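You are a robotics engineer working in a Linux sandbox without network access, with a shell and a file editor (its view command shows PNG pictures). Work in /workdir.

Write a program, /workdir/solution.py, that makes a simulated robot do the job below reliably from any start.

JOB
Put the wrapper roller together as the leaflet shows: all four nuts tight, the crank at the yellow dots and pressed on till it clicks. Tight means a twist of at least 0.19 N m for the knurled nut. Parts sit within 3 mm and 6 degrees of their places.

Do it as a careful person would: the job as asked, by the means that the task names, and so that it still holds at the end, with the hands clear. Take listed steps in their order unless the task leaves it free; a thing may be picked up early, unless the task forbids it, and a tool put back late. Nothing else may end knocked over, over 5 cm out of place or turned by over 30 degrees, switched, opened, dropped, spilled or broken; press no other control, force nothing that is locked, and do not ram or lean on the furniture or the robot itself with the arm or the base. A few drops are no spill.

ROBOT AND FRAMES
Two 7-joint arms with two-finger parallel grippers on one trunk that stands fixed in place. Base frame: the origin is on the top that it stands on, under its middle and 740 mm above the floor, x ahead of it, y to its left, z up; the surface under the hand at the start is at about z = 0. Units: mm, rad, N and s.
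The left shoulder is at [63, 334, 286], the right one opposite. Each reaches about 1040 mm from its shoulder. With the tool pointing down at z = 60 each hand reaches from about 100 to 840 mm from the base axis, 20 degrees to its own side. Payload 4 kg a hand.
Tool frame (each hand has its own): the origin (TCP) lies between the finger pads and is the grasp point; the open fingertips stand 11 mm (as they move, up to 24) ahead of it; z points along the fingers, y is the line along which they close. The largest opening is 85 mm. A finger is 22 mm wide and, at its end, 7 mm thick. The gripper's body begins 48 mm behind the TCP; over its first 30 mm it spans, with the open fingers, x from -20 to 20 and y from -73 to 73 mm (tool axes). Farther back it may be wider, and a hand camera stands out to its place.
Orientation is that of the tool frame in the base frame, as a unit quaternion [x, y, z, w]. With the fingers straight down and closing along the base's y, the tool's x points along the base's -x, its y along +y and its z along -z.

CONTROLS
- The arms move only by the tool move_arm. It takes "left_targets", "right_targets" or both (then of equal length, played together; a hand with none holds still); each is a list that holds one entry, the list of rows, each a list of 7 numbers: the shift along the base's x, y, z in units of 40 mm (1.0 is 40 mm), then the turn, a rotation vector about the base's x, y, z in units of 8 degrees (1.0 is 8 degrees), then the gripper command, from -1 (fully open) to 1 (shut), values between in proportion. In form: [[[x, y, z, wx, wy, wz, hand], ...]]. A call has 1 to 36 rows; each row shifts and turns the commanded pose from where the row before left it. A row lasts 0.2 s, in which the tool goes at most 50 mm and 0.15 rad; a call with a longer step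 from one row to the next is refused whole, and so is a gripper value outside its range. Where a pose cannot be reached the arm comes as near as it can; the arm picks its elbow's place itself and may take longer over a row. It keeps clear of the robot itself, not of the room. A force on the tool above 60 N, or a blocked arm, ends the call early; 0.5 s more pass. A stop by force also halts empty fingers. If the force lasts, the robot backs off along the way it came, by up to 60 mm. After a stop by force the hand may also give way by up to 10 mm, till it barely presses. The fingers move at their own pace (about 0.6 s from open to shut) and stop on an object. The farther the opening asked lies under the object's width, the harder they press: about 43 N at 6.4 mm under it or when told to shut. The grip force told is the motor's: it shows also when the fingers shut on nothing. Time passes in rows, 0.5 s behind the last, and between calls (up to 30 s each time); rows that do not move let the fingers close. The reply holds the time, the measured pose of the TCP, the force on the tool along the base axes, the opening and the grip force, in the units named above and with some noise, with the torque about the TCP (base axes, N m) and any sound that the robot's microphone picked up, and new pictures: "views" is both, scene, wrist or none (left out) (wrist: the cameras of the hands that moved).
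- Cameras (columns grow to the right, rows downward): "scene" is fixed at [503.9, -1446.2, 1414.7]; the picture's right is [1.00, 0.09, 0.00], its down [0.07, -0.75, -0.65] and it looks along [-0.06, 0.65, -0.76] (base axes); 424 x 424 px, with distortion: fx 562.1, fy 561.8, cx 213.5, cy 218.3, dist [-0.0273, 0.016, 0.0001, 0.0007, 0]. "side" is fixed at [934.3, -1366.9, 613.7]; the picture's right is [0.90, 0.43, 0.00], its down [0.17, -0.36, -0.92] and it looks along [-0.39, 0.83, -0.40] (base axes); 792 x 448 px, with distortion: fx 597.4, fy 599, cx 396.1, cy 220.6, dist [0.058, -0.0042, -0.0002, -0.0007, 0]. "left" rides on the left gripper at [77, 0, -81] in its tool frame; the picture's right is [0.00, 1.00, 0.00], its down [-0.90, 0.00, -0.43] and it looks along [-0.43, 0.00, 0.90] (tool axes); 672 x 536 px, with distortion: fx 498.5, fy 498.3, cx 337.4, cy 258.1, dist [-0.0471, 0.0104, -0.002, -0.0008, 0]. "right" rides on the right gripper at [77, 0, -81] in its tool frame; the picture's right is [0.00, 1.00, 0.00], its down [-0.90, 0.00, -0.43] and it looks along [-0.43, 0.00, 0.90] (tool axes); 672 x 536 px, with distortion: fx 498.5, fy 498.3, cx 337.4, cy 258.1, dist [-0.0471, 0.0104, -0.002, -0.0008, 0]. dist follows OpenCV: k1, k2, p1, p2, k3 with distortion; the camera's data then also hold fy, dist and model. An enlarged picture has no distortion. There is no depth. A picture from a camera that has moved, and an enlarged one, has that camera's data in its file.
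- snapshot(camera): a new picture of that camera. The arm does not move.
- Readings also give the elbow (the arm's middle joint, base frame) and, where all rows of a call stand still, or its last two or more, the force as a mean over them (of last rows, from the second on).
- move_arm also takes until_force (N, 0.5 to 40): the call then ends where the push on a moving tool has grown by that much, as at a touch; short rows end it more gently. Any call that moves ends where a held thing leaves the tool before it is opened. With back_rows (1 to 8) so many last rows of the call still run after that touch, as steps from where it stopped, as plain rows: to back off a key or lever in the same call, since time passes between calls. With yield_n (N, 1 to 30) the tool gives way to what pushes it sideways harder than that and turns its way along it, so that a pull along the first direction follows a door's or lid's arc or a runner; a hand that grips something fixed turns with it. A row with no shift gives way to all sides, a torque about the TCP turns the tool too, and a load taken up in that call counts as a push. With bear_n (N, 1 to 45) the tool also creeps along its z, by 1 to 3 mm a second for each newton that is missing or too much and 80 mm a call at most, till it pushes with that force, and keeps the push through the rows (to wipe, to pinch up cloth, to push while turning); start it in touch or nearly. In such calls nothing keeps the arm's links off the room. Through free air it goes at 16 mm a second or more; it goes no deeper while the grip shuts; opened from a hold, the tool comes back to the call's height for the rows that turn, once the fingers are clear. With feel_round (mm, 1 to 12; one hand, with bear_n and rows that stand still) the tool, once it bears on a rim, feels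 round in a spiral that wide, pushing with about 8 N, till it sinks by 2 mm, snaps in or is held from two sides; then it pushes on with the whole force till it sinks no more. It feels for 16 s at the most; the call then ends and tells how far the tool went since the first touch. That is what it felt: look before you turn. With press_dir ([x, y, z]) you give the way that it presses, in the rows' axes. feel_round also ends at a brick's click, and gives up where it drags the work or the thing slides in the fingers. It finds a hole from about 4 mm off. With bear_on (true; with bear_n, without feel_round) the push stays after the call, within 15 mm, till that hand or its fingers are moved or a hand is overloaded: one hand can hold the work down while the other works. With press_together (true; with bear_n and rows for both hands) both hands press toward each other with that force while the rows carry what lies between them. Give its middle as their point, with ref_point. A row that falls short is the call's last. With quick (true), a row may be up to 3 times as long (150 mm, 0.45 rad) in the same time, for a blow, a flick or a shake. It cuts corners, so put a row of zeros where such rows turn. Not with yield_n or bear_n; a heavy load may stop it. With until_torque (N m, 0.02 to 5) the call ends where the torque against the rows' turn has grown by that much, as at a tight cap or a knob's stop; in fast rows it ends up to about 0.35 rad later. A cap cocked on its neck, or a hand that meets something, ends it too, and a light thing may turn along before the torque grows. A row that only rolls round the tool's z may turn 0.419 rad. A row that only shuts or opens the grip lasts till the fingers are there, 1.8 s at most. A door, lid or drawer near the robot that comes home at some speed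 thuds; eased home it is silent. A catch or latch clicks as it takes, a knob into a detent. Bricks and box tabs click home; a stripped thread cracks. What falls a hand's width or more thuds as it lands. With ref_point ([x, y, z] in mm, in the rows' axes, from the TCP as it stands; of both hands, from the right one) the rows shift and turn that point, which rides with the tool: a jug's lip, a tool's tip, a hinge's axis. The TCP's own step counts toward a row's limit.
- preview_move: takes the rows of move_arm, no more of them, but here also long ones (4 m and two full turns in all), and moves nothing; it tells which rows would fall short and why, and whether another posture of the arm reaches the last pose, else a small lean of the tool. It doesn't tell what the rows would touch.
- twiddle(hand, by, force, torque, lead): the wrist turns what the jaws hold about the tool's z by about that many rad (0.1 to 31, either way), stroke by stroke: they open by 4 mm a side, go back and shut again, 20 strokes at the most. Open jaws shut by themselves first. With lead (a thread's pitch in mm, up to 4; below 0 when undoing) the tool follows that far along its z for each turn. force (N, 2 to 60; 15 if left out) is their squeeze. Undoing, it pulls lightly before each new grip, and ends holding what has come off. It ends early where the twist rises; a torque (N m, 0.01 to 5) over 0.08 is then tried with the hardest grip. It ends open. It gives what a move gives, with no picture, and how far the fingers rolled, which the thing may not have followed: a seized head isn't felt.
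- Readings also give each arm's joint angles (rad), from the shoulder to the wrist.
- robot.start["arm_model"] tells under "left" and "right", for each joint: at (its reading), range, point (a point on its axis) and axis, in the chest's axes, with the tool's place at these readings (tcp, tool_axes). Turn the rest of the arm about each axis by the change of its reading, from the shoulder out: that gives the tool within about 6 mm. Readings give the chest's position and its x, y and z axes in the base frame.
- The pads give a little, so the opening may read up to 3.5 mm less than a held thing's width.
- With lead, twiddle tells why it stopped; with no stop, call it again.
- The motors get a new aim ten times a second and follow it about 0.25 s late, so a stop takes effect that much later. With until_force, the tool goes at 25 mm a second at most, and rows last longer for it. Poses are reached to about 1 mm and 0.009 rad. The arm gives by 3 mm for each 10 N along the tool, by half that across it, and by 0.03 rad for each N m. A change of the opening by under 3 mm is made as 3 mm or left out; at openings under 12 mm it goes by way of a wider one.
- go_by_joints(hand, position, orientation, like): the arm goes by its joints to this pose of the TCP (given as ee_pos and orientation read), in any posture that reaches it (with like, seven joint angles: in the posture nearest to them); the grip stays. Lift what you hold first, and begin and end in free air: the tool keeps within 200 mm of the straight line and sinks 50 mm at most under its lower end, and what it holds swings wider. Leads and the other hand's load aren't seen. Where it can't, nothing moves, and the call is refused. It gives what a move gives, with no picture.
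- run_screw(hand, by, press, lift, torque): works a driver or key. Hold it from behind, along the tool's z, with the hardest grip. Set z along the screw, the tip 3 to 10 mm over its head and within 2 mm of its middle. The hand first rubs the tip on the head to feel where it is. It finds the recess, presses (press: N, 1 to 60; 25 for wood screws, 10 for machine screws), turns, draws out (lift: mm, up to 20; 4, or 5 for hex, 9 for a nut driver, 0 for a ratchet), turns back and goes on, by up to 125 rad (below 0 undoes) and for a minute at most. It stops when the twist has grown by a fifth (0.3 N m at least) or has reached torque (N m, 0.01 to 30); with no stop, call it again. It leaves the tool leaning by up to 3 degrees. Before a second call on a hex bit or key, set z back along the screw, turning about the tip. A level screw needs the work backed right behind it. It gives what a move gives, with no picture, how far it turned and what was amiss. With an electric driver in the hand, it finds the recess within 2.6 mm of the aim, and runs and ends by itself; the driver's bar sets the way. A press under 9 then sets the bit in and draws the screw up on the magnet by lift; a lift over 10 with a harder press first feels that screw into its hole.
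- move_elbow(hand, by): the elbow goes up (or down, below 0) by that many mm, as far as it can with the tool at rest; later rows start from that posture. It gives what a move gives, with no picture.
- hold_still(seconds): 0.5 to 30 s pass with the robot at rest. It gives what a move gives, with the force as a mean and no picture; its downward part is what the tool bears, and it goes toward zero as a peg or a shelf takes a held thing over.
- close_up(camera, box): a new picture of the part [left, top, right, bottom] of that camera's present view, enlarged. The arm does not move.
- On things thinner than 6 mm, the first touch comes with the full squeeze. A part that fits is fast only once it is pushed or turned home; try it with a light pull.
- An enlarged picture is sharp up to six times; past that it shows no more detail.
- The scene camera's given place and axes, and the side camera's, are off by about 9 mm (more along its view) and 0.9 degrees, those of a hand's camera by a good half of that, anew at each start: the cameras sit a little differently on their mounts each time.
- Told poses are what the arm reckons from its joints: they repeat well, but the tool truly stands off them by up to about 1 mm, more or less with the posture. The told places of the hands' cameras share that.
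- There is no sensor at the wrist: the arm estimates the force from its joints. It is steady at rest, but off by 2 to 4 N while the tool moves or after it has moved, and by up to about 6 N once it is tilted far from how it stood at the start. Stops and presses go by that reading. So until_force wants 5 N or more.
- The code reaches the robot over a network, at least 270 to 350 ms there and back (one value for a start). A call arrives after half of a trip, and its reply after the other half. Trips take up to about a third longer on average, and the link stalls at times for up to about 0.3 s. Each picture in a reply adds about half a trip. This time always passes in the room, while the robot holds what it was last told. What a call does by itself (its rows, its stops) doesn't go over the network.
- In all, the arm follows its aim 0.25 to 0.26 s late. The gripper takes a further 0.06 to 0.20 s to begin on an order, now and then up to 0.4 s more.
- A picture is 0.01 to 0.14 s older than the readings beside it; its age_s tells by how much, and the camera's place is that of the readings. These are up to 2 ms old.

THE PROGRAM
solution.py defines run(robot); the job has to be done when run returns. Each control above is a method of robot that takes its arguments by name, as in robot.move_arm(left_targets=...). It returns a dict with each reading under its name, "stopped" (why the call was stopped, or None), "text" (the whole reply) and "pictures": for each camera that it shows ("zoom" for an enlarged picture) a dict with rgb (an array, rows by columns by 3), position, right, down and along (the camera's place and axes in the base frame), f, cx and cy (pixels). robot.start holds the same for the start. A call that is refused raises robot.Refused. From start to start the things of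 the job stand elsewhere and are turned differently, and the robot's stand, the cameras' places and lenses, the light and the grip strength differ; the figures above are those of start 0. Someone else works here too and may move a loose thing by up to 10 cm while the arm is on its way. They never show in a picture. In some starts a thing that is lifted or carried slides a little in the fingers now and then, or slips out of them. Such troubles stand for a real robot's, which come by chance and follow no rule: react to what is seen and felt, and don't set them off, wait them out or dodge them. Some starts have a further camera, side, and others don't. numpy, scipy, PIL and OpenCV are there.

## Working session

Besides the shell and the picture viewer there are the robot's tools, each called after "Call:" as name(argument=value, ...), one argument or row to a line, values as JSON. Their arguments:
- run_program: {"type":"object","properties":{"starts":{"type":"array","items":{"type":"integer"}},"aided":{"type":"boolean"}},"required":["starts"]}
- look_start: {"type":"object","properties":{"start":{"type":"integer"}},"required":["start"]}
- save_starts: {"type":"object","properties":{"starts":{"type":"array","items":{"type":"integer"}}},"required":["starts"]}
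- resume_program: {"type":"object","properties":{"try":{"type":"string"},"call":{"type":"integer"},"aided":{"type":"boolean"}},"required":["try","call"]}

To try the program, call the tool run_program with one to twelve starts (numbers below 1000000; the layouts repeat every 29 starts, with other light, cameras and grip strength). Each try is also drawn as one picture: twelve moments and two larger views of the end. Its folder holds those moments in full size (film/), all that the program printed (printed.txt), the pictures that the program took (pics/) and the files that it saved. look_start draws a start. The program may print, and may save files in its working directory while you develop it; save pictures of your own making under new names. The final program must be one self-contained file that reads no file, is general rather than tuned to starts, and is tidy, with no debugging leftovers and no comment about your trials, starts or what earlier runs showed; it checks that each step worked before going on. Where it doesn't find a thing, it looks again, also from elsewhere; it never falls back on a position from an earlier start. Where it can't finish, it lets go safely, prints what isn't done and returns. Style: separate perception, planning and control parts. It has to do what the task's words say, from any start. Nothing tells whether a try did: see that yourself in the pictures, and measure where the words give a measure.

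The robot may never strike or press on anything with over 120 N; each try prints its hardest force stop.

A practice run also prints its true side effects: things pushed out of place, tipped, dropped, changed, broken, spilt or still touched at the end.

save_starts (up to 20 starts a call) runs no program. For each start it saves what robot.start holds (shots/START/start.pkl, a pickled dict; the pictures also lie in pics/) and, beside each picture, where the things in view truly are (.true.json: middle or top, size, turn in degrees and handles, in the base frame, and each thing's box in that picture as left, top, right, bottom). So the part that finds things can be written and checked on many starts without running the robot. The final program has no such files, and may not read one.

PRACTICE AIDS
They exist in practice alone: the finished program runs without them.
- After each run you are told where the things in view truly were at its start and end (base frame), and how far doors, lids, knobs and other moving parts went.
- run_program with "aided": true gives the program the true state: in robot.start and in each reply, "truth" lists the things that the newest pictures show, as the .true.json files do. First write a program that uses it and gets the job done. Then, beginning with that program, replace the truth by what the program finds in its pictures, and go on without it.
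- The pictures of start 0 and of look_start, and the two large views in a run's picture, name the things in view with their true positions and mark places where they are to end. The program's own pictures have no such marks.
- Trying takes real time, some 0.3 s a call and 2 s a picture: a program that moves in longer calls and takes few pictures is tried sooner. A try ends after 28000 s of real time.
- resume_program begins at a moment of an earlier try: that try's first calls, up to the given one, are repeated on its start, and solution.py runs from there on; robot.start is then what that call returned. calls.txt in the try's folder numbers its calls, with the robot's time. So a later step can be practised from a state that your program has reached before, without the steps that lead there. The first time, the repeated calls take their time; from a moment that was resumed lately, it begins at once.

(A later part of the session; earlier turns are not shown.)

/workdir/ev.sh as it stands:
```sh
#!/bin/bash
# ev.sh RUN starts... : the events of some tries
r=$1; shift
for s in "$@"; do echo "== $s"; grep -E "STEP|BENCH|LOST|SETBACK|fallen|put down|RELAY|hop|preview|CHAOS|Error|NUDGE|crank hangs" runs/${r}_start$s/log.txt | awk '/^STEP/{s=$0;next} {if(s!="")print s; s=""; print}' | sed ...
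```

Call:
run_program(
  starts=[1017,1018,1019,1020,1021,1022,1023,1024,1025,1026,1027,1028],
)

```text
start 1017: the program ran to its end; ended at 3035 s after 1269 calls; force stops 0; side effects: none; picture: runs/050_start1017/film.png
truly, at the start (base frame, mm): side frame middle [228.0, -485.0, 44.0], turned -52.0 degrees; bridge bar middle [86.0, -443.0, 6.0], turned -119.0 degrees; bearing block middle [192.0, -441.0, 17.0], turned -13.0 degrees; bearing block middle [394.0, -137.0, 17.0], turned -23.0 degrees; dough ramp middle [208.0, -262.0, 29.0], turned -62.0 degrees; side frame middle [319.0, -569.0, 44.0], turned -27.0 degrees; bridge bar middle [396.0, -673.0, 6.0], turned -81.0 degrees; bearing block middle [633.0, -392.0, 17.0], turned 150.0 degrees; bearing block middle [452.0, -607.0, 17.0], turned 154.0 degrees; dough ramp middle [615.0, -515.0, 29.0], turned 104.0 degrees; drive roller middle [476.0, -313.0, 29.0], turned 46.0 degrees; pressure roller middle [517.0, -256.0, 29.0], turned 46.0 degrees; knurled nut middle [75.0, -187.0, 7.0], turned -121.0 degrees; knurled nut middle [207.0, -31.0, 7.0], turned 170.0 degrees; knurled nut middle [476.0, -717.0, 7.0], turned 112.0 degrees; knurled nut middle [518.0, -691.0, 7.0], turned -137.0 degrees
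truly, at the end (base frame, mm): side frame middle [297.0, -326.0, 58.0], turned -45.0 degrees; bridge bar middle [298.0, -325.0, 108.0], turned -45.0 degrees; bearing block middle [418.0, -446.0, 85.0], turned -45.0 degrees; bearing block middle [297.0, -326.0, 52.0], turned 135.0 degrees; dough ramp middle [318.0, -425.0, 43.0], turned -45.0 degrees; side frame middle [418.0, -446.0, 58.0], turned 135.0 degrees; bridge bar middle [418.0, -446.0, 108.0], turned -45.0 degrees; bearing block middle [418.0, -447.0, 52.0], turned -45.0 degrees; bearing block middle [297.0, -325.0, 85.0], turned 135.0 degrees; dough ramp middle [396.0, -347.0, 43.0], turned 135.0 degrees; drive roller middle [363.0, -391.0, 62.0], turned -135.0 degrees; pressure roller middle [354.0, -382.0, 95.0], turned 44.0 degrees; knurled nut middle [276.0, -346.0, 121.0], turned -138.0 degrees; knurled nut middle [396.0, -467.0, 121.0], turned -159.0 degrees; knurled nut middle [318.0, -304.0, 121.0], turned 64.0 degrees; knurled nut middle [438.0, -424.0, 121.0], turned -177.0 degrees

start 1018: the program ran to its end; ended at 2534 s after 1023 calls; force stops 0; side effects: none; picture: runs/050_start1018/film.png
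truly, at the start (base frame, mm): side frame middle [232.0, -142.0, 44.0], turned -41.0 degrees; bridge bar middle [235.0, -16.0, 6.0], turned -76.0 degrees; bearing block middle [221.0, -367.0, 17.0], turned 21.0 degrees; bearing block middle [94.0, -178.0, 17.0], turned 47.0 degrees; dough ramp middle [308.0, 57.0, 29.0], turned 136.0 degrees; side frame middle [447.0, -418.0, 44.0], turned -75.0 degrees; bridge bar middle [399.0, -515.0, 6.0], turned -142.0 degrees; bearing block middle [601.0, -247.0, 17.0], turned 76.0 degrees; bearing block middle [623.0, -373.0, 17.0], turned 86.0 degrees; dough ramp middle [530.0, -368.0, 29.0], turned -50.0 degrees; drive roller middle [458.0, -151.0, 29.0], turned 45.0 degrees; pressure roller middle [500.0, -94.0, 29.0], turned 45.0 degrees; knurled nut middle [207.0, -93.0, 7.0], turned -67.0 degrees; knurled nut middle [137.0, 49.0, 7.0], turned 128.0 degrees; knurled nut middle [458.0, -506.0, 7.0], turned -114.0 degrees; knurled nut middle [606.0, -478.0, 7.0], turned -59.0 degrees
truly, at the end (base frame, mm): side frame middle [296.0, -184.0, 58.0], turned -45.0 degrees; bridge bar middle [297.0, -184.0, 108.0], turned -45.0 degrees; bearing block middle [417.0, -304.0, 85.0], turned -45.0 degrees; bearing block middle [417.0, -303.0, 52.0], turned -45.0 degrees; dough ramp middle [397.0, -205.0, 43.0], turned 135.0 degrees; side frame middle [417.0, -303.0, 58.0], turned -45.0 degrees; bridge bar middle [418.0, -304.0, 108.0], turned -45.0 degrees; bearing block middle [296.0, -184.0, 85.0], turned 135.0 degrees; bearing block middle [296.0, -184.0, 52.0], turned 135.0 degrees; dough ramp middle [318.0, -283.0, 43.0], turned -45.0 degrees; drive roller middle [361.0, -248.0, 62.0], turned -135.0 degrees; pressure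 roller middle [354.0, -241.0, 95.0], turned 45.0 degrees; knurled nut middle [318.0, -163.0, 121.0], turned -142.0 degrees; knurled nut middle [276.0, -205.0, 121.0], turned 13.0 degrees; knurled nut middle [396.0, -325.0, 121.0], turned 168.0 degrees; knurled nut middle [438.0, -283.0, 121.0], turned -136.0 degrees

start 1019: the program ran to its end; ended at 2288 s after 888 calls; force stops 0; side effects: none; picture: runs/050_start1019/film.png
truly, at the start (base frame, mm): side frame middle [245.0, -152.0, 44.0], turned -53.0 degrees; bridge bar middle [305.0, 52.0, 6.0], turned -168.0 degrees; bearing block middle [200.0, -278.0, 17.0], turned 80.0 degrees; bearing block middle [167.0, -84.0, 17.0], turned -2.0 degrees; dough ramp middle [281.0, -17.0, 29.0], turned -44.0 degrees; side frame middle [495.0, -389.0, 44.0], turned -45.0 degrees; bridge bar middle [486.0, -305.0, 6.0], turned -51.0 degrees; bearing block middle [327.0, -410.0, 17.0], turned 67.0 degrees; bearing block middle [577.0, -315.0, 17.0], turned -132.0 degrees; dough ramp middle [704.0, -400.0, 29.0], turned -134.0 degrees; drive roller middle [448.0, -143.0, 29.0], turned 51.0 degrees; pressure roller middle [484.0, -83.0, 29.0], turned 51.0 degrees; knurled nut middle [114.0, -172.0, 7.0], turned 79.0 degrees; knurled nut middle [240.0, -89.0, 7.0], turned -118.0 degrees; knurled nut middle [476.0, -473.0, 7.0], turned 27.0 degrees; knurled nut middle [485.0, -546.0, 7.0], turned -100.0 degrees
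truly, at the end (base frame, mm): side frame middle [298.0, -184.0, 58.0], turned -45.0 degrees; bridge bar middle [298.0, -184.0, 108.0], turned 135.0 degrees; bearing block middle [297.0, -184.0, 85.0], turned 135.0 degrees; bearing block middle [297.0, -184.0, 52.0], turned -45.0 degrees; dough ramp middle [397.0, -206.0, 43.0], turned 135.0 degrees; side frame middle [417.0, -304.0, 58.0], turned -45.0 degrees; bridge bar middle [418.0, -304.0, 108.0], turned 135.0 degrees; bearing block middle [417.0, -304.0, 52.0], turned 135.0 degrees; bearing block middle [418.0, -304.0, 85.0], turned -45.0 degrees; dough ramp middle [318.0, -284.0, 43.0], turned -45.0 degrees; drive roller middle [361.0, -248.0, 62.0], turned -135.0 degrees; pressure roller middle [355.0, -241.0, 95.0], turned 45.0 degrees; knurled nut middle [318.0, -163.0, 121.0], turned -25.0 degrees; knurled nut middle [276.0, -205.0, 121.0], turned -46.0 degrees; knurled nut middle [396.0, -326.0, 121.0], turned -34.0 degrees; knurled nut middle [438.0, -283.0, 121.0], turned -126.0 degrees

start 1020: the program ran to its end; ended at 1887 s after 837 calls; force stops 0; side effects: none; picture: runs/050_start1020/film.png
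truly, at the start (base frame, mm): side frame middle [228.0, -135.0, 44.0], turned -47.0 degrees; bridge bar middle [83.0, -208.0, 6.0], turned -127.0 degrees; bearing block middle [137.0, -280.0, 17.0], turned -6.0 degrees; bearing block middle [204.0, -30.0, 17.0], turned 148.0 degrees; dough ramp middle [287.0, -6.0, 29.0], turned -41.0 degrees; side frame middle [458.0, -415.0, 44.0], turned -54.0 degrees; bridge bar middle [332.0, -412.0, 6.0], turned -128.0 degrees; bearing block middle [595.0, -255.0, 17.0], turned 43.0 degrees; bearing block middle [760.0, -273.0, 17.0], turned 140.0 degrees; dough ramp middle [563.0, -343.0, 29.0], turned -25.0 degrees; drive roller middle [449.0, -136.0, 29.0], turned 44.0 degrees; pressure roller middle [492.0, -80.0, 29.0], turned 44.0 degrees; knurled nut middle [3.0, -211.0, 7.0], turned 158.0 degrees; knurled nut middle [194.0, 129.0, 7.0], turned -52.0 degrees; knurled nut middle [461.0, -598.0, 7.0], turned -149.0 degrees; knurled nut middle [526.0, -455.0, 7.0], turned -16.0 degrees
truly, at the end (base frame, mm): side frame middle [296.0, -185.0, 58.0], turned -45.0 degrees; bridge bar middle [297.0, -184.0, 108.0], turned 135.0 degrees; bearing block middle [296.0, -184.0, 85.0], turned -45.0 degrees; bearing block middle [296.0, -184.0, 52.0], turned 135.0 degrees; dough ramp middle [287.0, -6.0, 29.0], turned -41.0 degrees; side frame middle [417.0, -304.0, 58.0], turned -45.0 degrees; bridge bar middle [418.0, -304.0, 109.0], turned -45.0 degrees; bearing block middle [417.0, -304.0, 53.0], turned -45.0 degrees; bearing block middle [417.0, -305.0, 86.0], turned 135.0 degrees; dough ramp middle [563.0, -343.0, 29.0], turned -25.0 degrees; drive roller middle [361.0, -248.0, 62.0], turned 42.0 degrees; pressure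 roller middle [351.0, -240.0, 95.0], turned 42.0 degrees; knurled nut middle [3.0, -211.0, 7.0], turned 158.0 degrees; knurled nut middle [276.0, -205.0, 121.0], turned -138.0 degrees; knurled nut middle [461.0, -598.0, 7.0], turned -149.0 degrees; knurled nut middle [526.0, -455.0, 7.0], turned -16.0 degrees
FAILED Setback(Setback('there is no way to the nut'))

start 1021: the program ran to its end; ended at 2443 s after 977 calls; force stops 0; side effects: none; picture: runs/050_start1021/film.png
truly, at the start (base frame, mm): side frame middle [220.0, -189.0, 44.0], turned -38.0 degrees; bridge bar middle [174.0, -114.0, 6.0], turned -47.0 degrees; bearing block middle [68.0, -211.0, 17.0], turned -110.0 degrees; bearing block middle [93.0, -16.0, 17.0], turned 153.0 degrees; dough ramp middle [322.0, 4.0, 29.0], turned 179.0 degrees; side frame middle [445.0, -403.0, 44.0], turned -77.0 degrees; bridge bar middle [538.0, -476.0, 6.0], turned -106.0 degrees; bearing block middle [189.0, -280.0, 17.0], turned 65.0 degrees; bearing block middle [686.0, -417.0, 17.0], turned 136.0 degrees; dough ramp middle [580.0, -296.0, 29.0], turned -129.0 degrees; drive roller middle [458.0, -151.0, 29.0], turned 45.0 degrees; pressure roller middle [500.0, -94.0, 29.0], turned 45.0 degrees; knurled nut middle [129.0, -190.0, 7.0], turned -147.0 degrees; knurled nut middle [172.0, 0.0, 7.0], turned -103.0 degrees; knurled nut middle [430.0, -644.0, 7.0], turned 35.0 degrees; knurled nut middle [643.0, -450.0, 7.0], turned 23.0 degrees
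truly, at the end (base frame, mm): side frame middle [297.0, -185.0, 58.0], turned -45.0 degrees; bridge bar middle [297.0, -184.0, 108.0], turned -45.0 degrees; bearing block middle [296.0, -184.0, 85.0], turned -45.0 degrees; bearing block middle [296.0, -184.0, 52.0], turned -45.0 degrees; dough ramp middle [318.0, -283.0, 43.0], turned -45.0 degrees; side frame middle [417.0, -305.0, 58.0], turned 135.0 degrees; bridge bar middle [416.0, -304.0, 108.0], turned -45.0 degrees; bearing block middle [418.0, -305.0, 52.0], turned -45.0 degrees; bearing block middle [417.0, -306.0, 85.0], turned -45.0 degrees; dough ramp middle [396.0, -205.0, 43.0], turned 135.0 degrees; drive roller middle [362.0, -249.0, 62.0], turned 45.0 degrees; pressure roller middle [351.0, -240.0, 95.0], turned 45.0 degrees; knurled nut middle [318.0, -163.0, 121.0], turned 136.0 degrees; knurled nut middle [276.0, -205.0, 121.0], turned -61.0 degrees; knurled nut middle [438.0, -283.0, 121.0], turned 22.0 degrees; knurled nut middle [396.0, -325.0, 121.0], turned 1.0 degrees

start 1022: the program ran to its end; ended at 2016 s after 770 calls; force stops 0; side effects: none; picture: runs/050_start1022/film.png
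truly, at the start (base frame, mm): side frame middle [195.0, -123.0, 44.0], turned -62.0 degrees; bridge bar middle [190.0, -320.0, 6.0], turned 21.0 degrees; bearing block middle [360.0, -23.0, 17.0], turned 26.0 degrees; bearing block middle [176.0, -59.0, 17.0], turned 40.0 degrees; dough ramp middle [200.0, 115.0, 29.0], turned 108.0 degrees; side frame middle [408.0, -384.0, 44.0], turned -45.0 degrees; bridge bar middle [574.0, -581.0, 6.0], turned -164.0 degrees; bearing block middle [413.0, -443.0, 17.0], turned 44.0 degrees; bearing block middle [493.0, -364.0, 17.0], turned -106.0 degrees; dough ramp middle [583.0, -279.0, 29.0], turned -125.0 degrees; drive roller middle [457.0, -149.0, 29.0], turned 45.0 degrees; pressure roller middle [499.0, -92.0, 29.0], turned 45.0 degrees; knurled nut middle [91.0, -226.0, 7.0], turned 89.0 degrees; knurled nut middle [112.0, 38.0, 7.0], turned 87.0 degrees; knurled nut middle [556.0, -419.0, 7.0], turned 90.0 degrees; knurled nut middle [534.0, -512.0, 7.0], turned 29.0 degrees
truly, at the end (base frame, mm): side frame middle [297.0, -184.0, 58.0], turned -45.0 degrees; bridge bar middle [297.0, -183.0, 108.0], turned 135.0 degrees; bearing block middle [297.0, -184.0, 52.0], turned -45.0 degrees; bearing block middle [297.0, -184.0, 85.0], turned -45.0 degrees; dough ramp middle [318.0, -283.0, 43.0], turned -45.0 degrees; side frame middle [417.0, -305.0, 58.0], turned 135.0 degrees; bridge bar middle [418.0, -305.0, 108.0], turned -45.0 degrees; bearing block middle [417.0, -304.0, 85.0], turned 135.0 degrees; bearing block middle [417.0, -304.0, 52.0], turned -45.0 degrees; dough ramp middle [396.0, -205.0, 43.0], turned 135.0 degrees; drive roller middle [363.0, -249.0, 62.0], turned -135.0 degrees; pressure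 roller middle [354.0, -241.0, 95.0], turned 45.0 degrees; knurled nut middle [318.0, -163.0, 121.0], turned 11.0 degrees; knurled nut middle [276.0, -205.0, 121.0], turned 112.0 degrees; knurled nut middle [396.0, -326.0, 121.0], turned 14.0 degrees; knurled nut middle [438.0, -283.0, 121.0], turned -37.0 degrees

start 1023: the program ran to its end; ended at 2442 s after 1021 calls; force stops 0; side effects: none; picture: runs/050_start1023/film.png
truly, at the start (base frame, mm): side frame middle [210.0, -183.0, 44.0], turned -44.0 degrees; bridge bar middle [244.0, -100.0, 6.0], turned -147.0 degrees; bearing block middle [148.0, -174.0, 17.0], turned 141.0 degrees; bearing block middle [107.0, -15.0, 17.0], turned -131.0 degrees; dough ramp middle [305.0, 20.0, 29.0], turned 173.0 degrees; side frame middle [328.0, -423.0, 44.0], turned -82.0 degrees; bridge bar middle [373.0, -623.0, 6.0], turned 30.0 degrees; bearing block middle [457.0, -357.0, 17.0], turned 171.0 degrees; bearing block middle [331.0, -541.0, 17.0], turned -31.0 degrees; dough ramp middle [626.0, -371.0, 29.0], turned 155.0 degrees; drive roller middle [475.0, -168.0, 29.0], turned 41.0 degrees; pressure roller middle [520.0, -114.0, 29.0], turned 41.0 degrees; knurled nut middle [88.0, -194.0, 7.0], turned 136.0 degrees; knurled nut middle [99.0, -146.0, 7.0], turned -51.0 degrees; knurled nut middle [439.0, -566.0, 7.0], turned 114.0 degrees; knurled nut middle [546.0, -499.0, 7.0], turned 7.0 degrees
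truly, at the end (base frame, mm): side frame middle [297.0, -183.0, 58.0], turned -45.0 degrees; bridge bar middle [298.0, -184.0, 108.0], turned 135.0 degrees; bearing block middle [419.0, -304.0, 53.0], turned -45.0 degrees; bearing block middle [298.0, -184.0, 52.0], turned 135.0 degrees; dough ramp middle [212.0, 37.0, 29.0], turned 0.0 degrees; side frame middle [418.0, -304.0, 58.0], turned 135.0 degrees; bridge bar middle [418.0, -304.0, 109.0], turned 135.0 degrees; bearing block middle [418.0, -304.0, 86.0], turned 135.0 degrees; bearing block middle [297.0, -184.0, 85.0], turned 135.0 degrees; dough ramp middle [626.0, -371.0, 29.0], turned 155.0 degrees; drive roller middle [362.0, -247.0, 62.0], turned 42.0 degrees; pressure roller middle [354.0, -241.0, 95.0], turned 42.0 degrees; knurled nut middle [497.0, -621.0, 7.0], turned 155.0 degrees; knurled nut middle [276.0, -205.0, 121.0], turned -129.0 degrees; knurled nut middle [439.0, -566.0, 7.0], turned 114.0 degrees; knurled nut middle [456.0, -344.0, 7.0], turned -11.0 degrees
FAILED Setback(Lost('the nut slipped out of the fingers'))

start 1024: the program ran to its end; ended at 2635 s after 1040 calls; force stops 0; side effects: none; picture: runs/050_start1024/film.png
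truly, at the start (base frame, mm): side frame middle [235.0, -148.0, 44.0], turned -56.0 degrees; bridge bar middle [298.0, -28.0, 6.0], turned -150.0 degrees; bearing block middle [172.0, -310.0, 17.0], turned 29.0 degrees; bearing block middle [42.0, -105.0, 17.0], turned 117.0 degrees; dough ramp middle [62.0, -208.0, 29.0], turned 43.0 degrees; side frame middle [416.0, -461.0, 44.0], turned -25.0 degrees; bridge bar middle [750.0, -279.0, 6.0], turned -119.0 degrees; bearing block middle [506.0, -600.0, 17.0], turned 112.0 degrees; bearing block middle [318.0, -520.0, 17.0], turned 118.0 degrees; dough ramp middle [552.0, -312.0, 29.0], turned 58.0 degrees; drive roller middle [414.0, -188.0, 29.0], turned 47.0 degrees; pressure roller middle [454.0, -130.0, 29.0], turned 47.0 degrees; knurled nut middle [167.0, -124.0, 7.0], turned -101.0 degrees; knurled nut middle [220.0, 3.0, 7.0], turned -173.0 degrees; knurled nut middle [288.0, -616.0, 7.0], turned -62.0 degrees; knurled nut middle [619.0, -490.0, 7.0], turned 43.0 degrees
truly, at the end (base frame, mm): side frame middle [262.0, -219.0, 58.0], turned -45.0 degrees; bridge bar middle [263.0, -219.0, 108.0], turned -45.0 degrees; bearing block middle [382.0, -340.0, 52.0], turned -45.0 degrees; bearing block middle [261.0, -218.0, 52.0], turned 135.0 degrees; dough ramp middle [361.0, -241.0, 43.0], turned 135.0 degrees; side frame middle [382.0, -340.0, 58.0], turned -45.0 degrees; bridge bar middle [382.0, -341.0, 108.0], turned -45.0 degrees; bearing block middle [262.0, -218.0, 85.0], turned 135.0 degrees; bearing block middle [383.0, -340.0, 85.0], turned 135.0 degrees; dough ramp middle [283.0, -319.0, 43.0], turned -45.0 degrees; drive roller middle [327.0, -283.0, 62.0], turned -135.0 degrees; pressure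 roller middle [320.0, -276.0, 95.0], turned 45.0 degrees; knurled nut middle [283.0, -198.0, 121.0], turned 172.0 degrees; knurled nut middle [240.0, -240.0, 121.0], turned 133.0 degrees; knurled nut middle [403.0, -319.0, 121.0], turned -91.0 degrees; knurled nut middle [360.0, -361.0, 121.0], turned -45.0 degrees

start 1025: the program ran to its end; ended at 2008 s after 821 calls; force stops 0; side effects: none; picture: runs/050_start1025/film.png
truly, at the start (base frame, mm): side frame middle [229.0, -301.0, 44.0], turned -40.0 degrees; bridge bar middle [54.0, -429.0, 6.0], turned -35.0 degrees; bearing block middle [320.0, -210.0, 17.0], turned 151.0 degrees; bearing block middle [220.0, -142.0, 17.0], turned -30.0 degrees; dough ramp middle [196.0, -488.0, 29.0], turned 100.0 degrees; side frame middle [390.0, -537.0, 44.0], turned -46.0 degrees; bridge bar middle [525.0, -577.0, 6.0], turned 35.0 degrees; bearing block middle [611.0, -420.0, 17.0], turned 77.0 degrees; bearing block middle [355.0, -729.0, 17.0], turned -9.0 degrees; dough ramp middle [527.0, -485.0, 29.0], turned -37.0 degrees; drive roller middle [449.0, -298.0, 29.0], turned 44.0 degrees; pressure roller middle [492.0, -242.0, 29.0], turned 44.0 degrees; knurled nut middle [231.0, -214.0, 7.0], turned 115.0 degrees; knurled nut middle [505.0, -623.0, 7.0], turned -29.0 degrees; knurled nut middle [600.0, -612.0, 7.0], turned -148.0 degrees; crank middle [720.0, -491.0, 10.0], turned 36.0 degrees
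truly, at the end (base frame, mm): side frame middle [297.0, -326.0, 58.0], turned -45.0 degrees; bridge bar middle [54.0, -429.0, 6.0], turned -35.0 degrees; bearing block middle [297.0, -326.0, 53.0], turned 135.0 degrees; bearing block middle [297.0, -326.0, 86.0], turned 135.0 degrees; dough ramp middle [196.0, -488.0, 29.0], turned 100.0 degrees; side frame middle [417.0, -446.0, 58.0], turned 135.0 degrees; bridge bar middle [525.0, -577.0, 6.0], turned 35.0 degrees; bearing block middle [417.0, -446.0, 53.0], turned 135.0 degrees; bearing block middle [328.0, -402.0, 27.0], turned 103.0 degrees; dough ramp middle [527.0, -485.0, 29.0], turned -37.0 degrees; drive roller middle [362.0, -390.0, 62.0], turned 44.0 degrees; pressure roller middle [492.0, -242.0, 29.0], turned 44.0 degrees; knurled nut middle [170.0, -247.0, 7.0], turned 67.0 degrees; knurled nut middle [231.0, -214.0, 7.0], turned 115.0 degrees; knurled nut middle [505.0, -623.0, 7.0], turned -29.0 degrees; knurled nut middle [600.0, -612.0, 7.0], turned -148.0 degrees
FAILED Setback('no block was found')

start 1026: the program ran to its end; ended at 2353 s after 908 calls; force stops 0; side effects: none; picture: runs/050_start1026/film.png
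truly, at the start (base frame, mm): side frame middle [176.0, -287.0, 44.0], turned -33.0 degrees; bridge bar middle [303.0, -477.0, 6.0], turned -89.0 degrees; bearing block middle [87.0, -72.0, 17.0], turned 138.0 degrees; bearing block middle [151.0, -42.0, 17.0], turned 61.0 degrees; dough ramp middle [261.0, -8.0, 29.0], turned -54.0 degrees; side frame middle [377.0, -509.0, 44.0], turned -39.0 degrees; bridge bar middle [759.0, -440.0, 6.0], turned -152.0 degrees; bearing block middle [573.0, -514.0, 17.0], turned -2.0 degrees; bearing block middle [269.0, -571.0, 17.0], turned 100.0 degrees; dough ramp middle [606.0, -427.0, 29.0], turned 112.0 degrees; drive roller middle [474.0, -246.0, 29.0], turned 38.0 degrees; pressure roller middle [523.0, -194.0, 29.0], turned 38.0 degrees; knurled nut middle [168.0, 90.0, 7.0], turned 56.0 degrees; knurled nut middle [533.0, -629.0, 7.0], turned -38.0 degrees; knurled nut middle [512.0, -482.0, 7.0], turned -87.0 degrees; crank middle [736.0, -327.0, 10.0], turned 30.0 degrees
truly, at the end (base frame, mm): side frame middle [297.0, -254.0, 58.0], turned -45.0 degrees; bridge bar middle [417.0, -375.0, 108.0], turned 135.0 degrees; bearing block middle [417.0, -375.0, 85.0], turned -45.0 degrees; bearing block middle [296.0, -254.0, 52.0], turned 135.0 degrees; dough ramp middle [319.0, -354.0, 43.0], turned -45.0 degrees; side frame middle [417.0, -374.0, 58.0], turned 135.0 degrees; bridge bar middle [296.0, -255.0, 108.0], turned 135.0 degrees; bearing block middle [296.0, -253.0, 85.0], turned 135.0 degrees; bearing block middle [417.0, -374.0, 52.0], turned 135.0 degrees; dough ramp middle [396.0, -275.0, 43.0], turned 135.0 degrees; drive roller middle [362.0, -319.0, 62.0], turned -135.0 degrees; pressure roller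 middle [354.0, -311.0, 95.0], turned 45.0 degrees; knurled nut middle [318.0, -233.0, 121.0], turned -9.0 degrees; knurled nut middle [276.0, -276.0, 121.0], turned -85.0 degrees; knurled nut middle [396.0, -396.0, 121.0], turned -119.0 degrees; knurled nut middle [438.0, -354.0, 121.0], turned -158.0 degrees

start 1027: the program ran to its end; ended at 2239 s after 879 calls; force stops 0; side effects: none; picture: runs/050_start1027/film.png
truly, at the start (base frame, mm): side frame middle [190.0, -175.0, 44.0], turned -28.0 degrees; bridge bar middle [203.0, -376.0, 6.0], turned -53.0 degrees; bearing block middle [267.0, -117.0, 17.0], turned -86.0 degrees; bearing block middle [220.0, -65.0, 17.0], turned -171.0 degrees; dough ramp middle [244.0, 40.0, 29.0], turned -36.0 degrees; side frame middle [370.0, -420.0, 44.0], turned -54.0 degrees; bridge bar middle [516.0, -393.0, 6.0], turned -177.0 degrees; bearing block middle [480.0, -459.0, 17.0], turned -3.0 degrees; bearing block middle [286.0, -431.0, 17.0], turned -36.0 degrees; dough ramp middle [618.0, -347.0, 29.0], turned 146.0 degrees; drive roller middle [464.0, -165.0, 29.0], turned 42.0 degrees; pressure roller middle [509.0, -110.0, 29.0], turned 42.0 degrees; knurled nut middle [98.0, -37.0, 7.0], turned -177.0 degrees; knurled nut middle [130.0, -96.0, 7.0], turned -169.0 degrees; knurled nut middle [461.0, -529.0, 7.0], turned -39.0 degrees; knurled nut middle [616.0, -472.0, 7.0], turned -21.0 degrees
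truly, at the end (base frame, mm): side frame middle [297.0, -183.0, 58.0], turned -45.0 degrees; bridge bar middle [298.0, -183.0, 108.0], turned -45.0 degrees; bearing block middle [418.0, -305.0, 85.0], turned -45.0 degrees; bearing block middle [297.0, -183.0, 52.0], turned 135.0 degrees; dough ramp middle [318.0, -283.0, 43.0], turned -45.0 degrees; side frame middle [417.0, -304.0, 58.0], turned -45.0 degrees; bridge bar middle [417.0, -305.0, 108.0], turned -45.0 degrees; bearing block middle [418.0, -304.0, 52.0], turned -45.0 degrees; bearing block middle [297.0, -183.0, 85.0], turned -45.0 degrees; dough ramp middle [397.0, -205.0, 43.0], turned 135.0 degrees; drive roller middle [363.0, -248.0, 62.0], turned -135.0 degrees; pressure roller middle [354.0, -240.0, 95.0], turned 45.0 degrees; knurled nut middle [318.0, -163.0, 121.0], turned 80.0 degrees; knurled nut middle [276.0, -205.0, 121.0], turned 126.0 degrees; knurled nut middle [396.0, -325.0, 121.0], turned -115.0 degrees; knurled nut middle [438.0, -283.0, 121.0], turned -166.0 degrees

start 1028: the program ran to its end; ended at 2697 s after 1121 calls; force stops 0; side effects: none; picture: runs/050_start1028/film.png
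truly, at the start (base frame, mm): side frame middle [267.0, -126.0, 44.0], turned -25.0 degrees; bridge bar middle [211.0, -110.0, 6.0], turned -47.0 degrees; bearing block middle [213.0, -289.0, 17.0], turned 86.0 degrees; bearing block middle [310.0, -44.0, 17.0], turned 1.0 degrees; dough ramp middle [249.0, 63.0, 29.0], turned -173.0 degrees; side frame middle [395.0, -426.0, 44.0], turned -56.0 degrees; bridge bar middle [719.0, -435.0, 6.0], turned 13.0 degrees; bearing block middle [649.0, -390.0, 17.0], turned 51.0 degrees; bearing block middle [754.0, -272.0, 17.0], turned 62.0 degrees; dough ramp middle [611.0, -267.0, 29.0], turned -149.0 degrees; drive roller middle [451.0, -147.0, 29.0], turned 40.0 degrees; pressure roller middle [498.0, -94.0, 29.0], turned 40.0 degrees; knurled nut middle [159.0, -220.0, 7.0], turned 141.0 degrees; knurled nut middle [75.0, -114.0, 7.0], turned 85.0 degrees; knurled nut middle [514.0, -527.0, 7.0], turned 100.0 degrees; knurled nut middle [578.0, -494.0, 7.0], turned 69.0 degrees
truly, at the end (base frame, mm): side frame middle [297.0, -184.0, 58.0], turned -45.0 degrees; bridge bar middle [297.0, -184.0, 108.0], turned -45.0 degrees; bearing block middle [297.0, -183.0, 85.0], turned 135.0 degrees; bearing block middle [297.0, -184.0, 52.0], turned -45.0 degrees; dough ramp middle [319.0, -283.0, 43.0], turned -45.0 degrees; side frame middle [417.0, -304.0, 58.0], turned 135.0 degrees; bridge bar middle [416.0, -304.0, 108.0], turned 135.0 degrees; bearing block middle [417.0, -304.0, 52.0], turned 135.0 degrees; bearing block middle [418.0, -304.0, 85.0], turned 135.0 degrees; dough ramp middle [396.0, -205.0, 43.0], turned 135.0 degrees; drive roller middle [362.0, -249.0, 62.0], turned -135.0 degrees; pressure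 roller middle [354.0, -241.0, 95.0], turned 45.0 degrees; knurled nut middle [318.0, -163.0, 121.0], turned 20.0 degrees; knurled nut middle [276.0, -205.0, 121.0], turned -30.0 degrees; knurled nut middle [438.0, -283.0, 121.0], turned -37.0 degrees; knurled nut middle [396.0, -325.0, 121.0], turned 2.0 degrees
```

```bash
cd /workdir; for s in 1020 1023 1025; do N=400 ./ev.sh 050 $s | grep -v preview | tail -32 | cut -c1-125; done; grep -c "Error" runs/050*/log.txt | tr '\n' ' '
```

```text
SETBACK Setback('there is no way to the nut')
 hop False [ 3.06 1.36 2.68 1.87 -0.26 2.05 2.51] [ 3.06 1.36 2.68 1.87 -0.26 2.05 2.51]
SETBACK Setback('there is no way to the nut')
 hop False [ 3.06 1.36 2.68 1.87 -0.26 2.05 2.51] [ 3.06 1.36 2.68 1.87 -0.26 2.05 2.51]
SETBACK Setback('there is no way to the nut')
 hop False [ 3.06 1.36 2.68 1.87 -0.26 2.05 2.51] [ 3.06 1.36 2.68 1.87 -0.26 2.05 2.51]
SETBACK Setback('there is no way to the nut')
 hop False [ 3.06 1.36 2.68 1.87 -0.26 2.05 2.51] [ 3.06 1.36 2.68 1.87 -0.26 2.05 2.51]
SETBACK Setback('there is no way to the nut')
 hop False [ 3.06 1.36 2.68 1.87 -0.26 2.05 2.51] [ 3.06 1.36 2.68 1.87 -0.26 2.05 2.51]
SETBACK Setback('there is no way to the nut')
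 hop False [ 3.06 1.36 2.68 1.87 -0.26 2.05 2.51] [ 3.06 1.36 2.68 1.87 -0.26 2.05 2.51]
SETBACK Setback('there is no way to the nut')
 RELAY nut right [ 459.4 -508.32 6.85]
 hop False [ 3.06 1.36 2.68 1.87 -0.26 2.05 2.5 ] [ 3.06 1.36 2.68 1.87 -0.26 2.05 2.5 ]
SETBACK Setback('there is no way to the nut')
 RELAY nut right [ 459.4 -508.32 12.39]
 hop False [ 3.06 1.36 2.68 1.87 -0.26 2.05 2.51] [ 3.06 1.36 2.68 1.87 -0.26 2.05 2.51]
SETBACK Setback('there is no way to the nut')
 RELAY nut right [ 459.4 -508.32 12.39]
 hop False [ 3.06 1.36 2.68 1.87 -0.26 2.05 2.51] [ 3.06 1.36 2.68 1.87 -0.26 2.05 2.51]
SETBACK Setback('there is no way to the nut')
 RELAY nut right [ 459.4 -508.32 12.5 ]
 hop False [ 3.06 1.36 2.68 1.87 -0.26 2.05 2.51] [ 3.06 1.36 2.68 1.87 -0.26 2.05 2.51]
SETBACK Setback('there is no way to the nut')
 RELAY nut right [ 459.4 -508.32 12.39]
 hop False [ 3.06 1.36 2.68 1.87 -0.26 2.05 2.5 ] [ 3.06 1.36 2.68 1.87 -0.26 2.05 2.5 ]
SETBACK Setback('there is no way to the nut')
 RELAY nut right [ 459.4 -508.32 12.39]
 hop False [ 3.06 1.36 2.68 1.87 -0.26 2.05 2.5 ] [ 3.06 1.36 2.68 1.87 -0.26 2.05 2.5 ]
SETBACK Setback('there is no way to the nut')
 log('STEP',step.name,'call',robot.n); job.do(step); save(job,robot,str(i+1))
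 RELAY nut right [211.33 135.3 6.85]
 put down nut [211.33 135.3 6.85] [0. 0. 1.] True False [-0.03 0.27 -0.37] [ 0.7 -0.8 1.6]
LOST the nut was left to find its rest
 fallen nut 0.87 [211.26 135.59 8.33] [-0.05 -0.1 0.99]
CHAOS nut [452.8, -40.3, 98.6] call 724
LOST the nut slipped out of the fingers
 fallen nut 0.38 [ 341.98 -126.5 26.5 ] [ 1. -0. -0.]
 fallen nut 0.56 [384.21 24.94 11.44] [-1. 0. 0.02]
 fallen nut 0.5 [381.33 23.91 13.25] [-0.99 0.15 0. ]
 fallen nut 0.41 [ 610.84 -545.02 11.81] [-0.85 -0.51 0.11]
 fallen nut 0.47 [ 708.18 -454.75 12.5 ] [ 1. -0. -0.]
 fallen nut 0.42 [495.14 29.01 85.96] [ 1. 0. -0.04]
 fallen nut 0.41 [495.02 29.84 83.56] [ 1. 0. -0.04]
 fallen nut 0.39 [ 375.11 -296.81 91.68] [0.35 0.34 0.87]
 fallen nut 0.44 [ 377.33 -365.27 26.5 ] [1. 0. 0.]
 fallen nut 0.62 [384.41 24.47 13.66] [ 0.84 0.06 -0.54]
 RELAY ramp right [211.45 36.31 29. ]
 put down ramp [211.45 36.31 29. ] [0. 0. 1.] True False [-0.37 0.36 0.39] [ 0.6 0.5 -0.1]
 RELAY nut right [335.23 11.71 12.5 ]
LOST the nut is not where it was
 fallen nut 0.77 [373.76 23.07 8.02] [ 0.13 -0.02 -0.99]
 RELAY nut right [ 509.2 -606.81 12.5 ]
LOST the nut slipped out of the fingers
 fallen nut 0.78 [372.29 22.72 8.63] [ 0.1 -0.05 -0.99]
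 RELAY nut right [ 509.2 -606.81 12.5 ]
 put down nut [ 509.2 -606.81 12.5 ] [1. 0. 0.] False False [-0.32 0.67 0.43] [-1. -0.9 0.1]
LOST the nut was left to find its rest
 fallen nut 0.91 [ 498.12 -620.31 8.35] [-0.18 -0.02 0.98]
CHAOS nut [509.9, -355.6, 128.2] call 1002
LOST the nut slipped out of the fingers
 fallen nut 0.79 [ 456.35 -342.73 7.79] [-0.04 0.09 1. ]
 log('STEP',step.name,'call',robot.n); job.do(step); save(job,robot,str(i+1))
SETBACK Setback('the right arm did not get there (the held thing left the tool)')
 put down block [ 411.13 -601.93 16.5 ] [0. 0. 1.] True False [ 0.27 -0. 0.63] [0.6 0.3 1.8]
CHAOS block [327.9, -359.1, 183.6] call 310
LOST the block slipped out of the fingers
 fallen block 0.36 [ 329.37 -401.01 24.31] [-1. -0. -0.01]
 fallen block 0.61 [ 328.78 -402.3 26.01] [-1. -0. 0.]
STEP upper dotted block call 376
LOST the block can't be gripped where it lies
 fallen block 0.73 [ 329.4 -402.68 26.4 ] [-1. 0.01 -0.02]
LOST the block can't be gripped where it lies
 fallen block 0.73 [ 329.31 -402.64 26.8 ] [-1. 0. -0.02]
 fallen block 0.75 [ 329.12 -402.58 27.22] [-1. -0. -0.02]
 fallen block 0.37 [ 329.89 -401.32 24.51] [ 1. -0. 0.01]
 fallen block 0.61 [ 328.77 -402.51 26. ] [-1. -0.01 0. ]
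 fallen block 0.0 None None
 fallen block 0.61 [ 329.44 -402.62 26.13] [-1. -0.01 0.01]
 fallen block 0.69 [ 329.13 -401.92 26.09] [-1. -0. -0.01]
 fallen block 0.3 [ 461. -408.39 31.59] [ 1. 0.01 -0.04]
 fallen block 0.28 [ 462.7 -396.14 32.99] [ 0.94 -0.28 0.19]
 fallen block 0.72 [ 329.17 -402.55 26.54] [ 1. -0. -0.]
 fallen block 0.15 [ 328.04 -390.99 71.06] [-0.56 -0.8 -0.23]
 fallen block 0.76 [ 329.42 -402.63 26.4 ] [-1. -0. -0.]
 fallen block 0.41 [ 329.18 -402.07 25.33] [ 1. 0. -0.]
 fallen block 0.61 [ 328.74 -402.67 25.97] [-1. -0. 0.]
 fallen block 0.0 None None
 fallen block 0.63 [ 329.49 -402.59 26.17] [-1. -0.01 0.01]
 fallen block 0.68 [ 329.23 -401.99 25.96] [ 1. 0. -0.01]
 fallen block 0.28 [ 356.32 -416.91 90.65] [ 0.08 0.09 -0.99]
 fallen block 0.72 [ 329.3 -402.67 26.3 ] [ 1. -0.01 -0.01]
 fallen block 0.24 [ 412.6 -206.57 45.93] [-0.99 0.11 -0.02]
 fallen block 0.18 [ 329.54 -393.22 71.2 ] [-0.55 0.83 0. ]
 log('STEP',step.name,'call',robot.n); job.do(step); save(job,robot,str(i+1))
runs/050_start1017/log.txt:0 runs/050_start1018/log.txt:0 runs/050_start1019/log.txt:0 runs/050_start1020/log.txt:0 runs/050_start1021/log.txt:0 runs/050_start1022/log.txt:0 runs/050_start1023/log.txt:0 runs/050_start1024/log.txt:0 runs/050_start1025/log.txt:0 runs/050_start1026/log.txt:0 runs/050_start1027/log.txt:0 runs/050_start1028/log.txt:0 
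```

```bash
cd /workdir && grep -n "STEP\|LOST\|CHAOS\|SETBACK\|hop\|preview\|RELAY\|elbow\|refused\|CHECKPOINT e" runs/050_start1020/log.txt | cut -c1-190 | awk '/STEP plain back nut/{p=1} p' | head -24; cat t33.py | head -30
```

```text
314:STEP plain back nut call 666
315:SETBACK Setback('the right arm did not get there (None)')
316:== CHECKPOINT e671 call 671 t 1397.4 real 1275
317:   preview right hand would fall short: row 2, 3, 4 (row 2: the arm would meet the robot's body; short by 67.0 mm and 0.017 rad; another posture of the arm reaches the last pose)
318:   preview right hand would fall short: row 2, 3, 4 (row 2: the arm would meet the robot's body; short by 67.0 mm and 0.017 rad; another posture of the arm reaches the last pose)
319:   preview right hand would fall short: row 2, 3, 4 (row 2: the arm would meet the robot's body; short by 67.0 mm and 0.0 rad; another posture of the arm reaches the last pose)
320:   preview right hand would fall short: row 2, 3, 4, 5, 6, 7, 8, 9, 10, 11, 12, 13, 14 (row 2: the arm would meet the robot's body; short by 2.0 mm and 0.052 rad; another posture of the 
321:   preview right hand would fall short: row 2, 3, 4, 5, 6, 7, 8, 9, 10, 11, 12, 13, 14 (row 2: the arm would meet the robot's body; short by 2.0 mm and 0.052 rad; another posture of the 
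322:   hop False [ 3.06  1.36  2.68  1.87 -0.26  2.05  2.51] [ 3.06  1.36  2.68  1.87 -0.26  2.05  2.51]
323:SETBACK Setback('there is no way to the nut')
324:== CHECKPOINT e678 call 678 t 1404.7 real 1283
325:   preview right hand would fall short: row 1, 2, 5 (row 1: joint 1, 6 at its end (1 is at the shoulder); short by 64.0 mm and 0.087 rad; another posture of the arm reaches the last pose
326:   preview right hand would fall short: row 1, 2, 5, 6 (row 1: joint 1, 6 at its end (1 is at the shoulder); short by 64.0 mm and 0.087 rad; another posture of the arm reaches the last p
327:   preview right hand would fall short: row 1, 2, 3, 4, 5, 6 (row 1: joint 1, 6 at its end (1 is at the shoulder); short by 64.0 mm and 0.087 rad; another posture of the arm reaches the 
328:   preview right hand would fall short: row 1, 2, 3, 4, 5, 6, 7, 8, 9, 10, 11, 12 (row 1: joint 1, 6 at its end (1 is at the shoulder); short by 64.0 mm and 0.087 rad; another posture of
329:   preview right hand would fall short: row 1, 2, 3, 4, 5, 6, 7, 8, 9, 10, 11, 12 (row 1: joint 1, 6 at its end (1 is at the shoulder); short by 64.0 mm and 0.087 rad; another posture of
330:   hop False [ 3.06  1.36  2.68  1.87 -0.26  2.05  2.51] [ 3.06  1.36  2.68  1.87 -0.26  2.05  2.51]
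331:SETBACK Setback('there is no way to the nut')
332:== CHECKPOINT e685 call 685 t 1411.9 real 1290
333:   preview right hand would fall short: row 2, 3, 4 (row 2: the arm would meet the robot's body; short by 69.0 mm and 0.105 rad; another posture of the arm reaches the last pose)
334:   preview right hand would fall short: row 2, 3, 4 (row 2: the arm would meet the robot's body; short by 72.0 mm and 0.14 rad; another posture of the arm reaches the last pose)
335:   preview right hand would fall short: row 2, 3, 4 (row 2: the arm would meet the robot's body; short by 69.0 mm and 0.087 rad; another posture of the arm reaches the last pose)
336:   preview right hand would fall short: row 2, 3, 4, 5, 6, 7, 8, 9, 10, 11, 12, 13, 14 (row 2: the arm would meet the robot's body; short by 2.0 mm and 0.07 rad; another posture of the a
337:   preview right hand would fall short: row 3, 4, 5, 6, 7, 8, 9, 10, 11, 12, 13, 14 (row 3: the arm would meet the robot's body; short by 16.0 mm and 0.524 rad; another posture of the ar
from devlib import *
import lib,time,sys,re,collections
lib.log=print
def why(P,b):
    W=P.world; o=W.bodies(b); H=list(P.holds(b)); G=P.grasps(b); cnt=collections.Counter()
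    print(b.kind,place(inverse(W.plate.pose),b.centre),'holds',len(H),'reach',len(G),'near',[(x.kind,round(x.gap_to(b,80))) for x in o if x.gap_to(b,80)<80])
    for g in G:
        t=b.pose@g.tool; op=min(g.width+9,85)
        bad=[x.kind for x in o if min(P.room_for(backed(t,d),op,[x]) for d in (0,30,65))<2]
        if hand_at(t,op).corners[:,2].min()<.8: bad=['table']
        if not bad: bad=['self'] if hand_at(t,op).gap_to(b)<=.5 else ['OK' if P.way_out(b,g,o) else 'wayout']
        cnt[(g.width,tuple(bad))]+=1
    print(cnt)
if __name__=='__main__':
    c=CK('045_start1010/ck_e620.pkl'); P=full(c); W=c.world
    b=find_fallen([c.view(f) for f in pics_after('045_start1010',620)],'block',c.grey,W.bodies(),np.array([717,-463,0.]),[]); W.loose.append(b); why(P,b)
    print([ (t,round(g.cost,1),r.rest) for t,g,r in P.regrasps(b,W.bodies(b))]); t0=time.time(); print(P.relay(b,STEPS[6],P),time.time()-t0, P.relay(b,None,P) is not None)
    c=CK('045_start1013/ck_e207.pkl'); P=full(c); W=c.world
    b=Body(PARTS['drive roller'].shape,pose((424.2,-175,16.3))@spin(Z,-45*DEG),'drive roller')
    b=find_fallen([c.view(f) for f in pics_after('045_start1013',207)],'drive roller',c.grey,W.bodies(),b.centre*(1,1,0),[b]); W.loose.append(b); why(P,b)
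    print(place(inverse(W.plate.pose),[x for x in W.room if x.kind=='cradle'][0].centre),CRADLE_PITCH,CRADLE_AXIS, inverse(W.plate.pose)@b.pose)
    mont([c.view(f).rgb[:,:,::-1].copy() for f in pics_after('045_start1013',207,2)],'v/a.png',2,.8)
```

```bash
cd /workdir && awk '$1>=640 && $1<=680' runs/050_start1020/trace.txt | cut -c1-150; sed -n 296,315p runs/050_start1020/log.txt | cut -c1-170
```

```text
640 move_arm 1168.2 [276.9, -204.9, 161.2] [0.815, 0.079, 0.332, 2.337, -0.054, 0.712, 0.34] 24.7 35.0 [0.3, -0.4, -0.3] None
641 move_arm 1169.7 [275.8, -204.3, 161.0] [0.817, 0.079, 0.33, 2.339, -0.054, 0.712, 0.335] 24.7 34.8 [0.9, -0.8, -0.6] None
642 move_arm 1171.2 [275.9, -204.3, 161.0] [0.817, 0.079, 0.33, 2.339, -0.054, 0.712, 0.335] 24.7 35.4 [0.9, -0.7, -0.6] None
643 move_arm 1172.6 [276.2, -205.6, 160.9] [0.812, 0.079, 0.33, 2.34, -0.054, 0.712, 0.351] 24.7 34.9 [0.7, 0.6, -0.4] None
644 hold_still 1174.0 [276.2, -205.6, 160.9] [0.812, 0.079, 0.33, 2.34, -0.054, 0.712, 0.351] 24.7 35.0 [0.7, 0.5, -0.4] None
646 move_arm 1176.2 [276.8, -204.9, 161.8] [0.81, 0.072, 0.332, 2.342, -0.058, 0.707, 0.347] 24.7 35.4 [-0.2, 0.2, -0.7] None
647 move_arm 1177.8 [275.7, -204.1, 161.5] [0.824, 0.075, 0.325, 2.34, -0.04, 0.71, 0.314] 24.7 35.6 [0.0, -0.4, -1.1] None
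648 move_arm 1179.2 [276.2, -204.6, 161.2] [0.81, 0.073, 0.328, 2.344, -0.059, 0.705, 0.354] 24.7 35.1 [-0.3, 0.1, -0.4] None
649 move_arm 1180.8 [276.8, -204.5, 161.2] [0.813, 0.08, 0.328, 2.337, -0.054, 0.714, 0.339] 24.7 35.4 [-0.3, -0.1, -0.8] None
650 hold_still 1182.2 [276.8, -204.5, 161.2] [0.813, 0.08, 0.328, 2.337, -0.054, 0.714, 0.339] 24.7 35.3 [-0.4, -0.1, -0.9] None
652 move_arm 1184.8 [276.3, -204.9, 154.6] [0.808, 0.096, 0.326, 2.349, -0.065, 0.686, 0.351] 24.7 35.2 [0.3, -0.8, 3.6] None
653 move_arm 1185.9 [276.4, -205.0, 151.0] [0.805, 0.106, 0.326, 2.354, -0.072, 0.675, 0.36] 24.7 35.7 [-1.2, -1.2, 0.2] None
654 move_arm 1187.5 [275.9, -205.0, 146.9] [0.801, 0.117, 0.325, 2.363, -0.077, 0.654, 0.365] 24.7 35.2 [-2.3, -2.4, 3.9] None
655 hold_still 1188.8 [275.9, -205.0, 146.9] [0.801, 0.117, 0.325, 2.363, -0.077, 0.654, 0.365] 24.7 35.2 [-2.3, -2.4, 4.0] None
656 move_arm 1190.6 [275.9, -205.0, 146.9] [0.801, 0.117, 0.325, 2.365, -0.079, 0.653, 0.367] 34.3 0.1 [0.2, 0.1, 0.2] None
657 move_arm 1191.6 [275.8, -204.9, 146.9] [0.808, 0.127, 0.323, 2.351, -0.068, 0.672, 0.349] 34.3 0.0 [0.2, -0.1, -0.4] None
658 move_arm 1193.0 [276.0, -204.8, 146.8] [0.81, 0.133, 0.321, 2.344, -0.063, 0.681, 0.349] 34.3 0.0 [-0.7, -0.6, 0.1] None
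659 move_arm 1194.5 [275.9, -204.9, 146.8] [0.806, 0.127, 0.321, 2.351, -0.068, 0.67, 0.358] 34.3 0.1 [-0.6, -0.6, -0.4] None
660 twiddle 1261.8 [275.6, -204.6, 143.9] [1.587, 1.014, 1.99, 2.377, -0.901, 1.419, -3.061] 37.2 0.0 [0.1, 0.1, -0.4] None
661 twiddle 1333.6 [276.1, -205.0, 141.5] [1.564, 1.035, 1.986, 2.374, -0.908, 1.442, -3.049] 36.7 0.0 [0.1, 0.7, -0.3] None
662 twiddle 1373.2 [276.3, -204.5, 140.7] [1.67, 0.663, 1.714, 2.377, -0.777, 1.038, -1.852] 35.5 0.1 [0.1, -0.7, -0.1] the twist at the wrist rose to
663 move_arm 1374.2 [276.3, -204.5, 140.6] [1.67, 0.663, 1.714, 2.377, -0.777, 1.038, -1.852] 35.5 0.1 [0.2, -0.7, -0.2] None
664 move_arm 1376.7 [276.4, -204.9, 181.3] [1.784, 0.635, 1.88, 2.3, -0.658, 1.157, -1.93] 35.5 0.0 [0.2, 0.1, 0.2] None
665 hold_still 1378.0 [276.2, -205.0, 181.0] [1.782, 0.635, 1.878, 2.3, -0.658, 1.157, -1.93] 35.5 0.0 [0.2, 0.1, 0.2] None
667 move_arm 1384.2 [276.2, -205.0, 181.0] [1.782, 0.635, 1.878, 2.3, -0.658, 1.157, -1.93] 44.9 0.1 [0.1, 0.1, 0.2] None
669 move_arm 1393.0 [67.0, -167.1, 353.4] [3.028, 0.756, 2.196, 1.89, -0.147, 1.775, 0.763] 44.9 0.0 [0.8, -0.5, -0.2] None
670 move_arm 1396.1 [-34.9, -197.3, 350.9] [3.063, 1.358, 2.679, 1.866, -0.257, 2.049, 2.508] 44.9 0.1 [-0.1, 0.9, -0.4] None
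671 hold_still 1397.4 [-34.7, -197.2, 351.0] [3.063, 1.356, 2.677, 1.866, -0.257, 2.049, 2.506] 44.9 0.0 [-0.1, 0.9, -0.4] None
672 move_arm 1402.1 [-34.7, -197.2, 351.0] [3.063, 1.356, 2.677, 1.866, -0.257, 2.049, 2.506] 44.9 0.1 [-0.2, 1.0, -0.4] None
678 move_arm 1404.7 [-34.7, -197.2, 351.0] [3.063, 1.356, 2.677, 1.866, -0.257, 2.049, 2.506] 44.9 0.1 [-0.2, 0.9, -0.4] None
679 move_arm 1409.1 [-34.7, -197.2, 351.0] [3.063, 1.356, 2.677, 1.866, -0.257, 2.049, 2.506] 44.9 0.0 [-0.2, 0.9, -0.4] None
STEP plain front nut call 622
  pick nut [193.7  129.23   6.85] off [-0.09  2.47 -0.  ] -0.01 support 0.82 lean 0
  gap 24.7 35.0 [0.4 0.5 0.2]
  load [-0.72  0.05  0.77 -0.18 -1.19 -0.  ] 0.85 24.7
   plate [0.02 0.43 0.26] [ 0.    0.02 -0.01] 0.76
  line up [  1.51  -0.5  -10.11] [ 1.12 -0.76  0.26]
  load [-0.29  0.06  0.3  -0.17 -0.15 -0.  ] 0.87 24.7
   plate [ 0.13  0.42 -0.04] [-0.01  0.    0.04] 0.8
  line up [0.24 0.96 0.43] [ 0.2  -0.11 -0.35]
  load [-0.17  0.02  0.16 -0.13 -0.21 -0.  ] 0.88 24.7
   plate [ 0.31  0.52 -0.  ] [-0.    0.    0.03] 0.84
  line up [-0.25 -0.19  0.34] [ 0.44 -0.17  0.15]
  pushed [-0.65 -0.3  -1.14] [-0.63  0.34 -0.3 ] [-2.3 -2.4  4. ] [0.02 0.51 0.13]
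  screw 17.28  [-0.57  0.34 23.21] 37.2
  screw 15.71  [-0.07 -0.06 20.81] 36.7
  screw 5.53 the twist at the wrist rose to the torque asked for [ 0.13  0.44 20.01] 35.5
  confirm 0.93 [ 0.48  0.16 -0.07] 1.1
== CHECKPOINT 11 call 666 t 1378.0 real 1263
STEP plain back nut call 666
SETBACK Setback('the right arm did not get there (None)')
```

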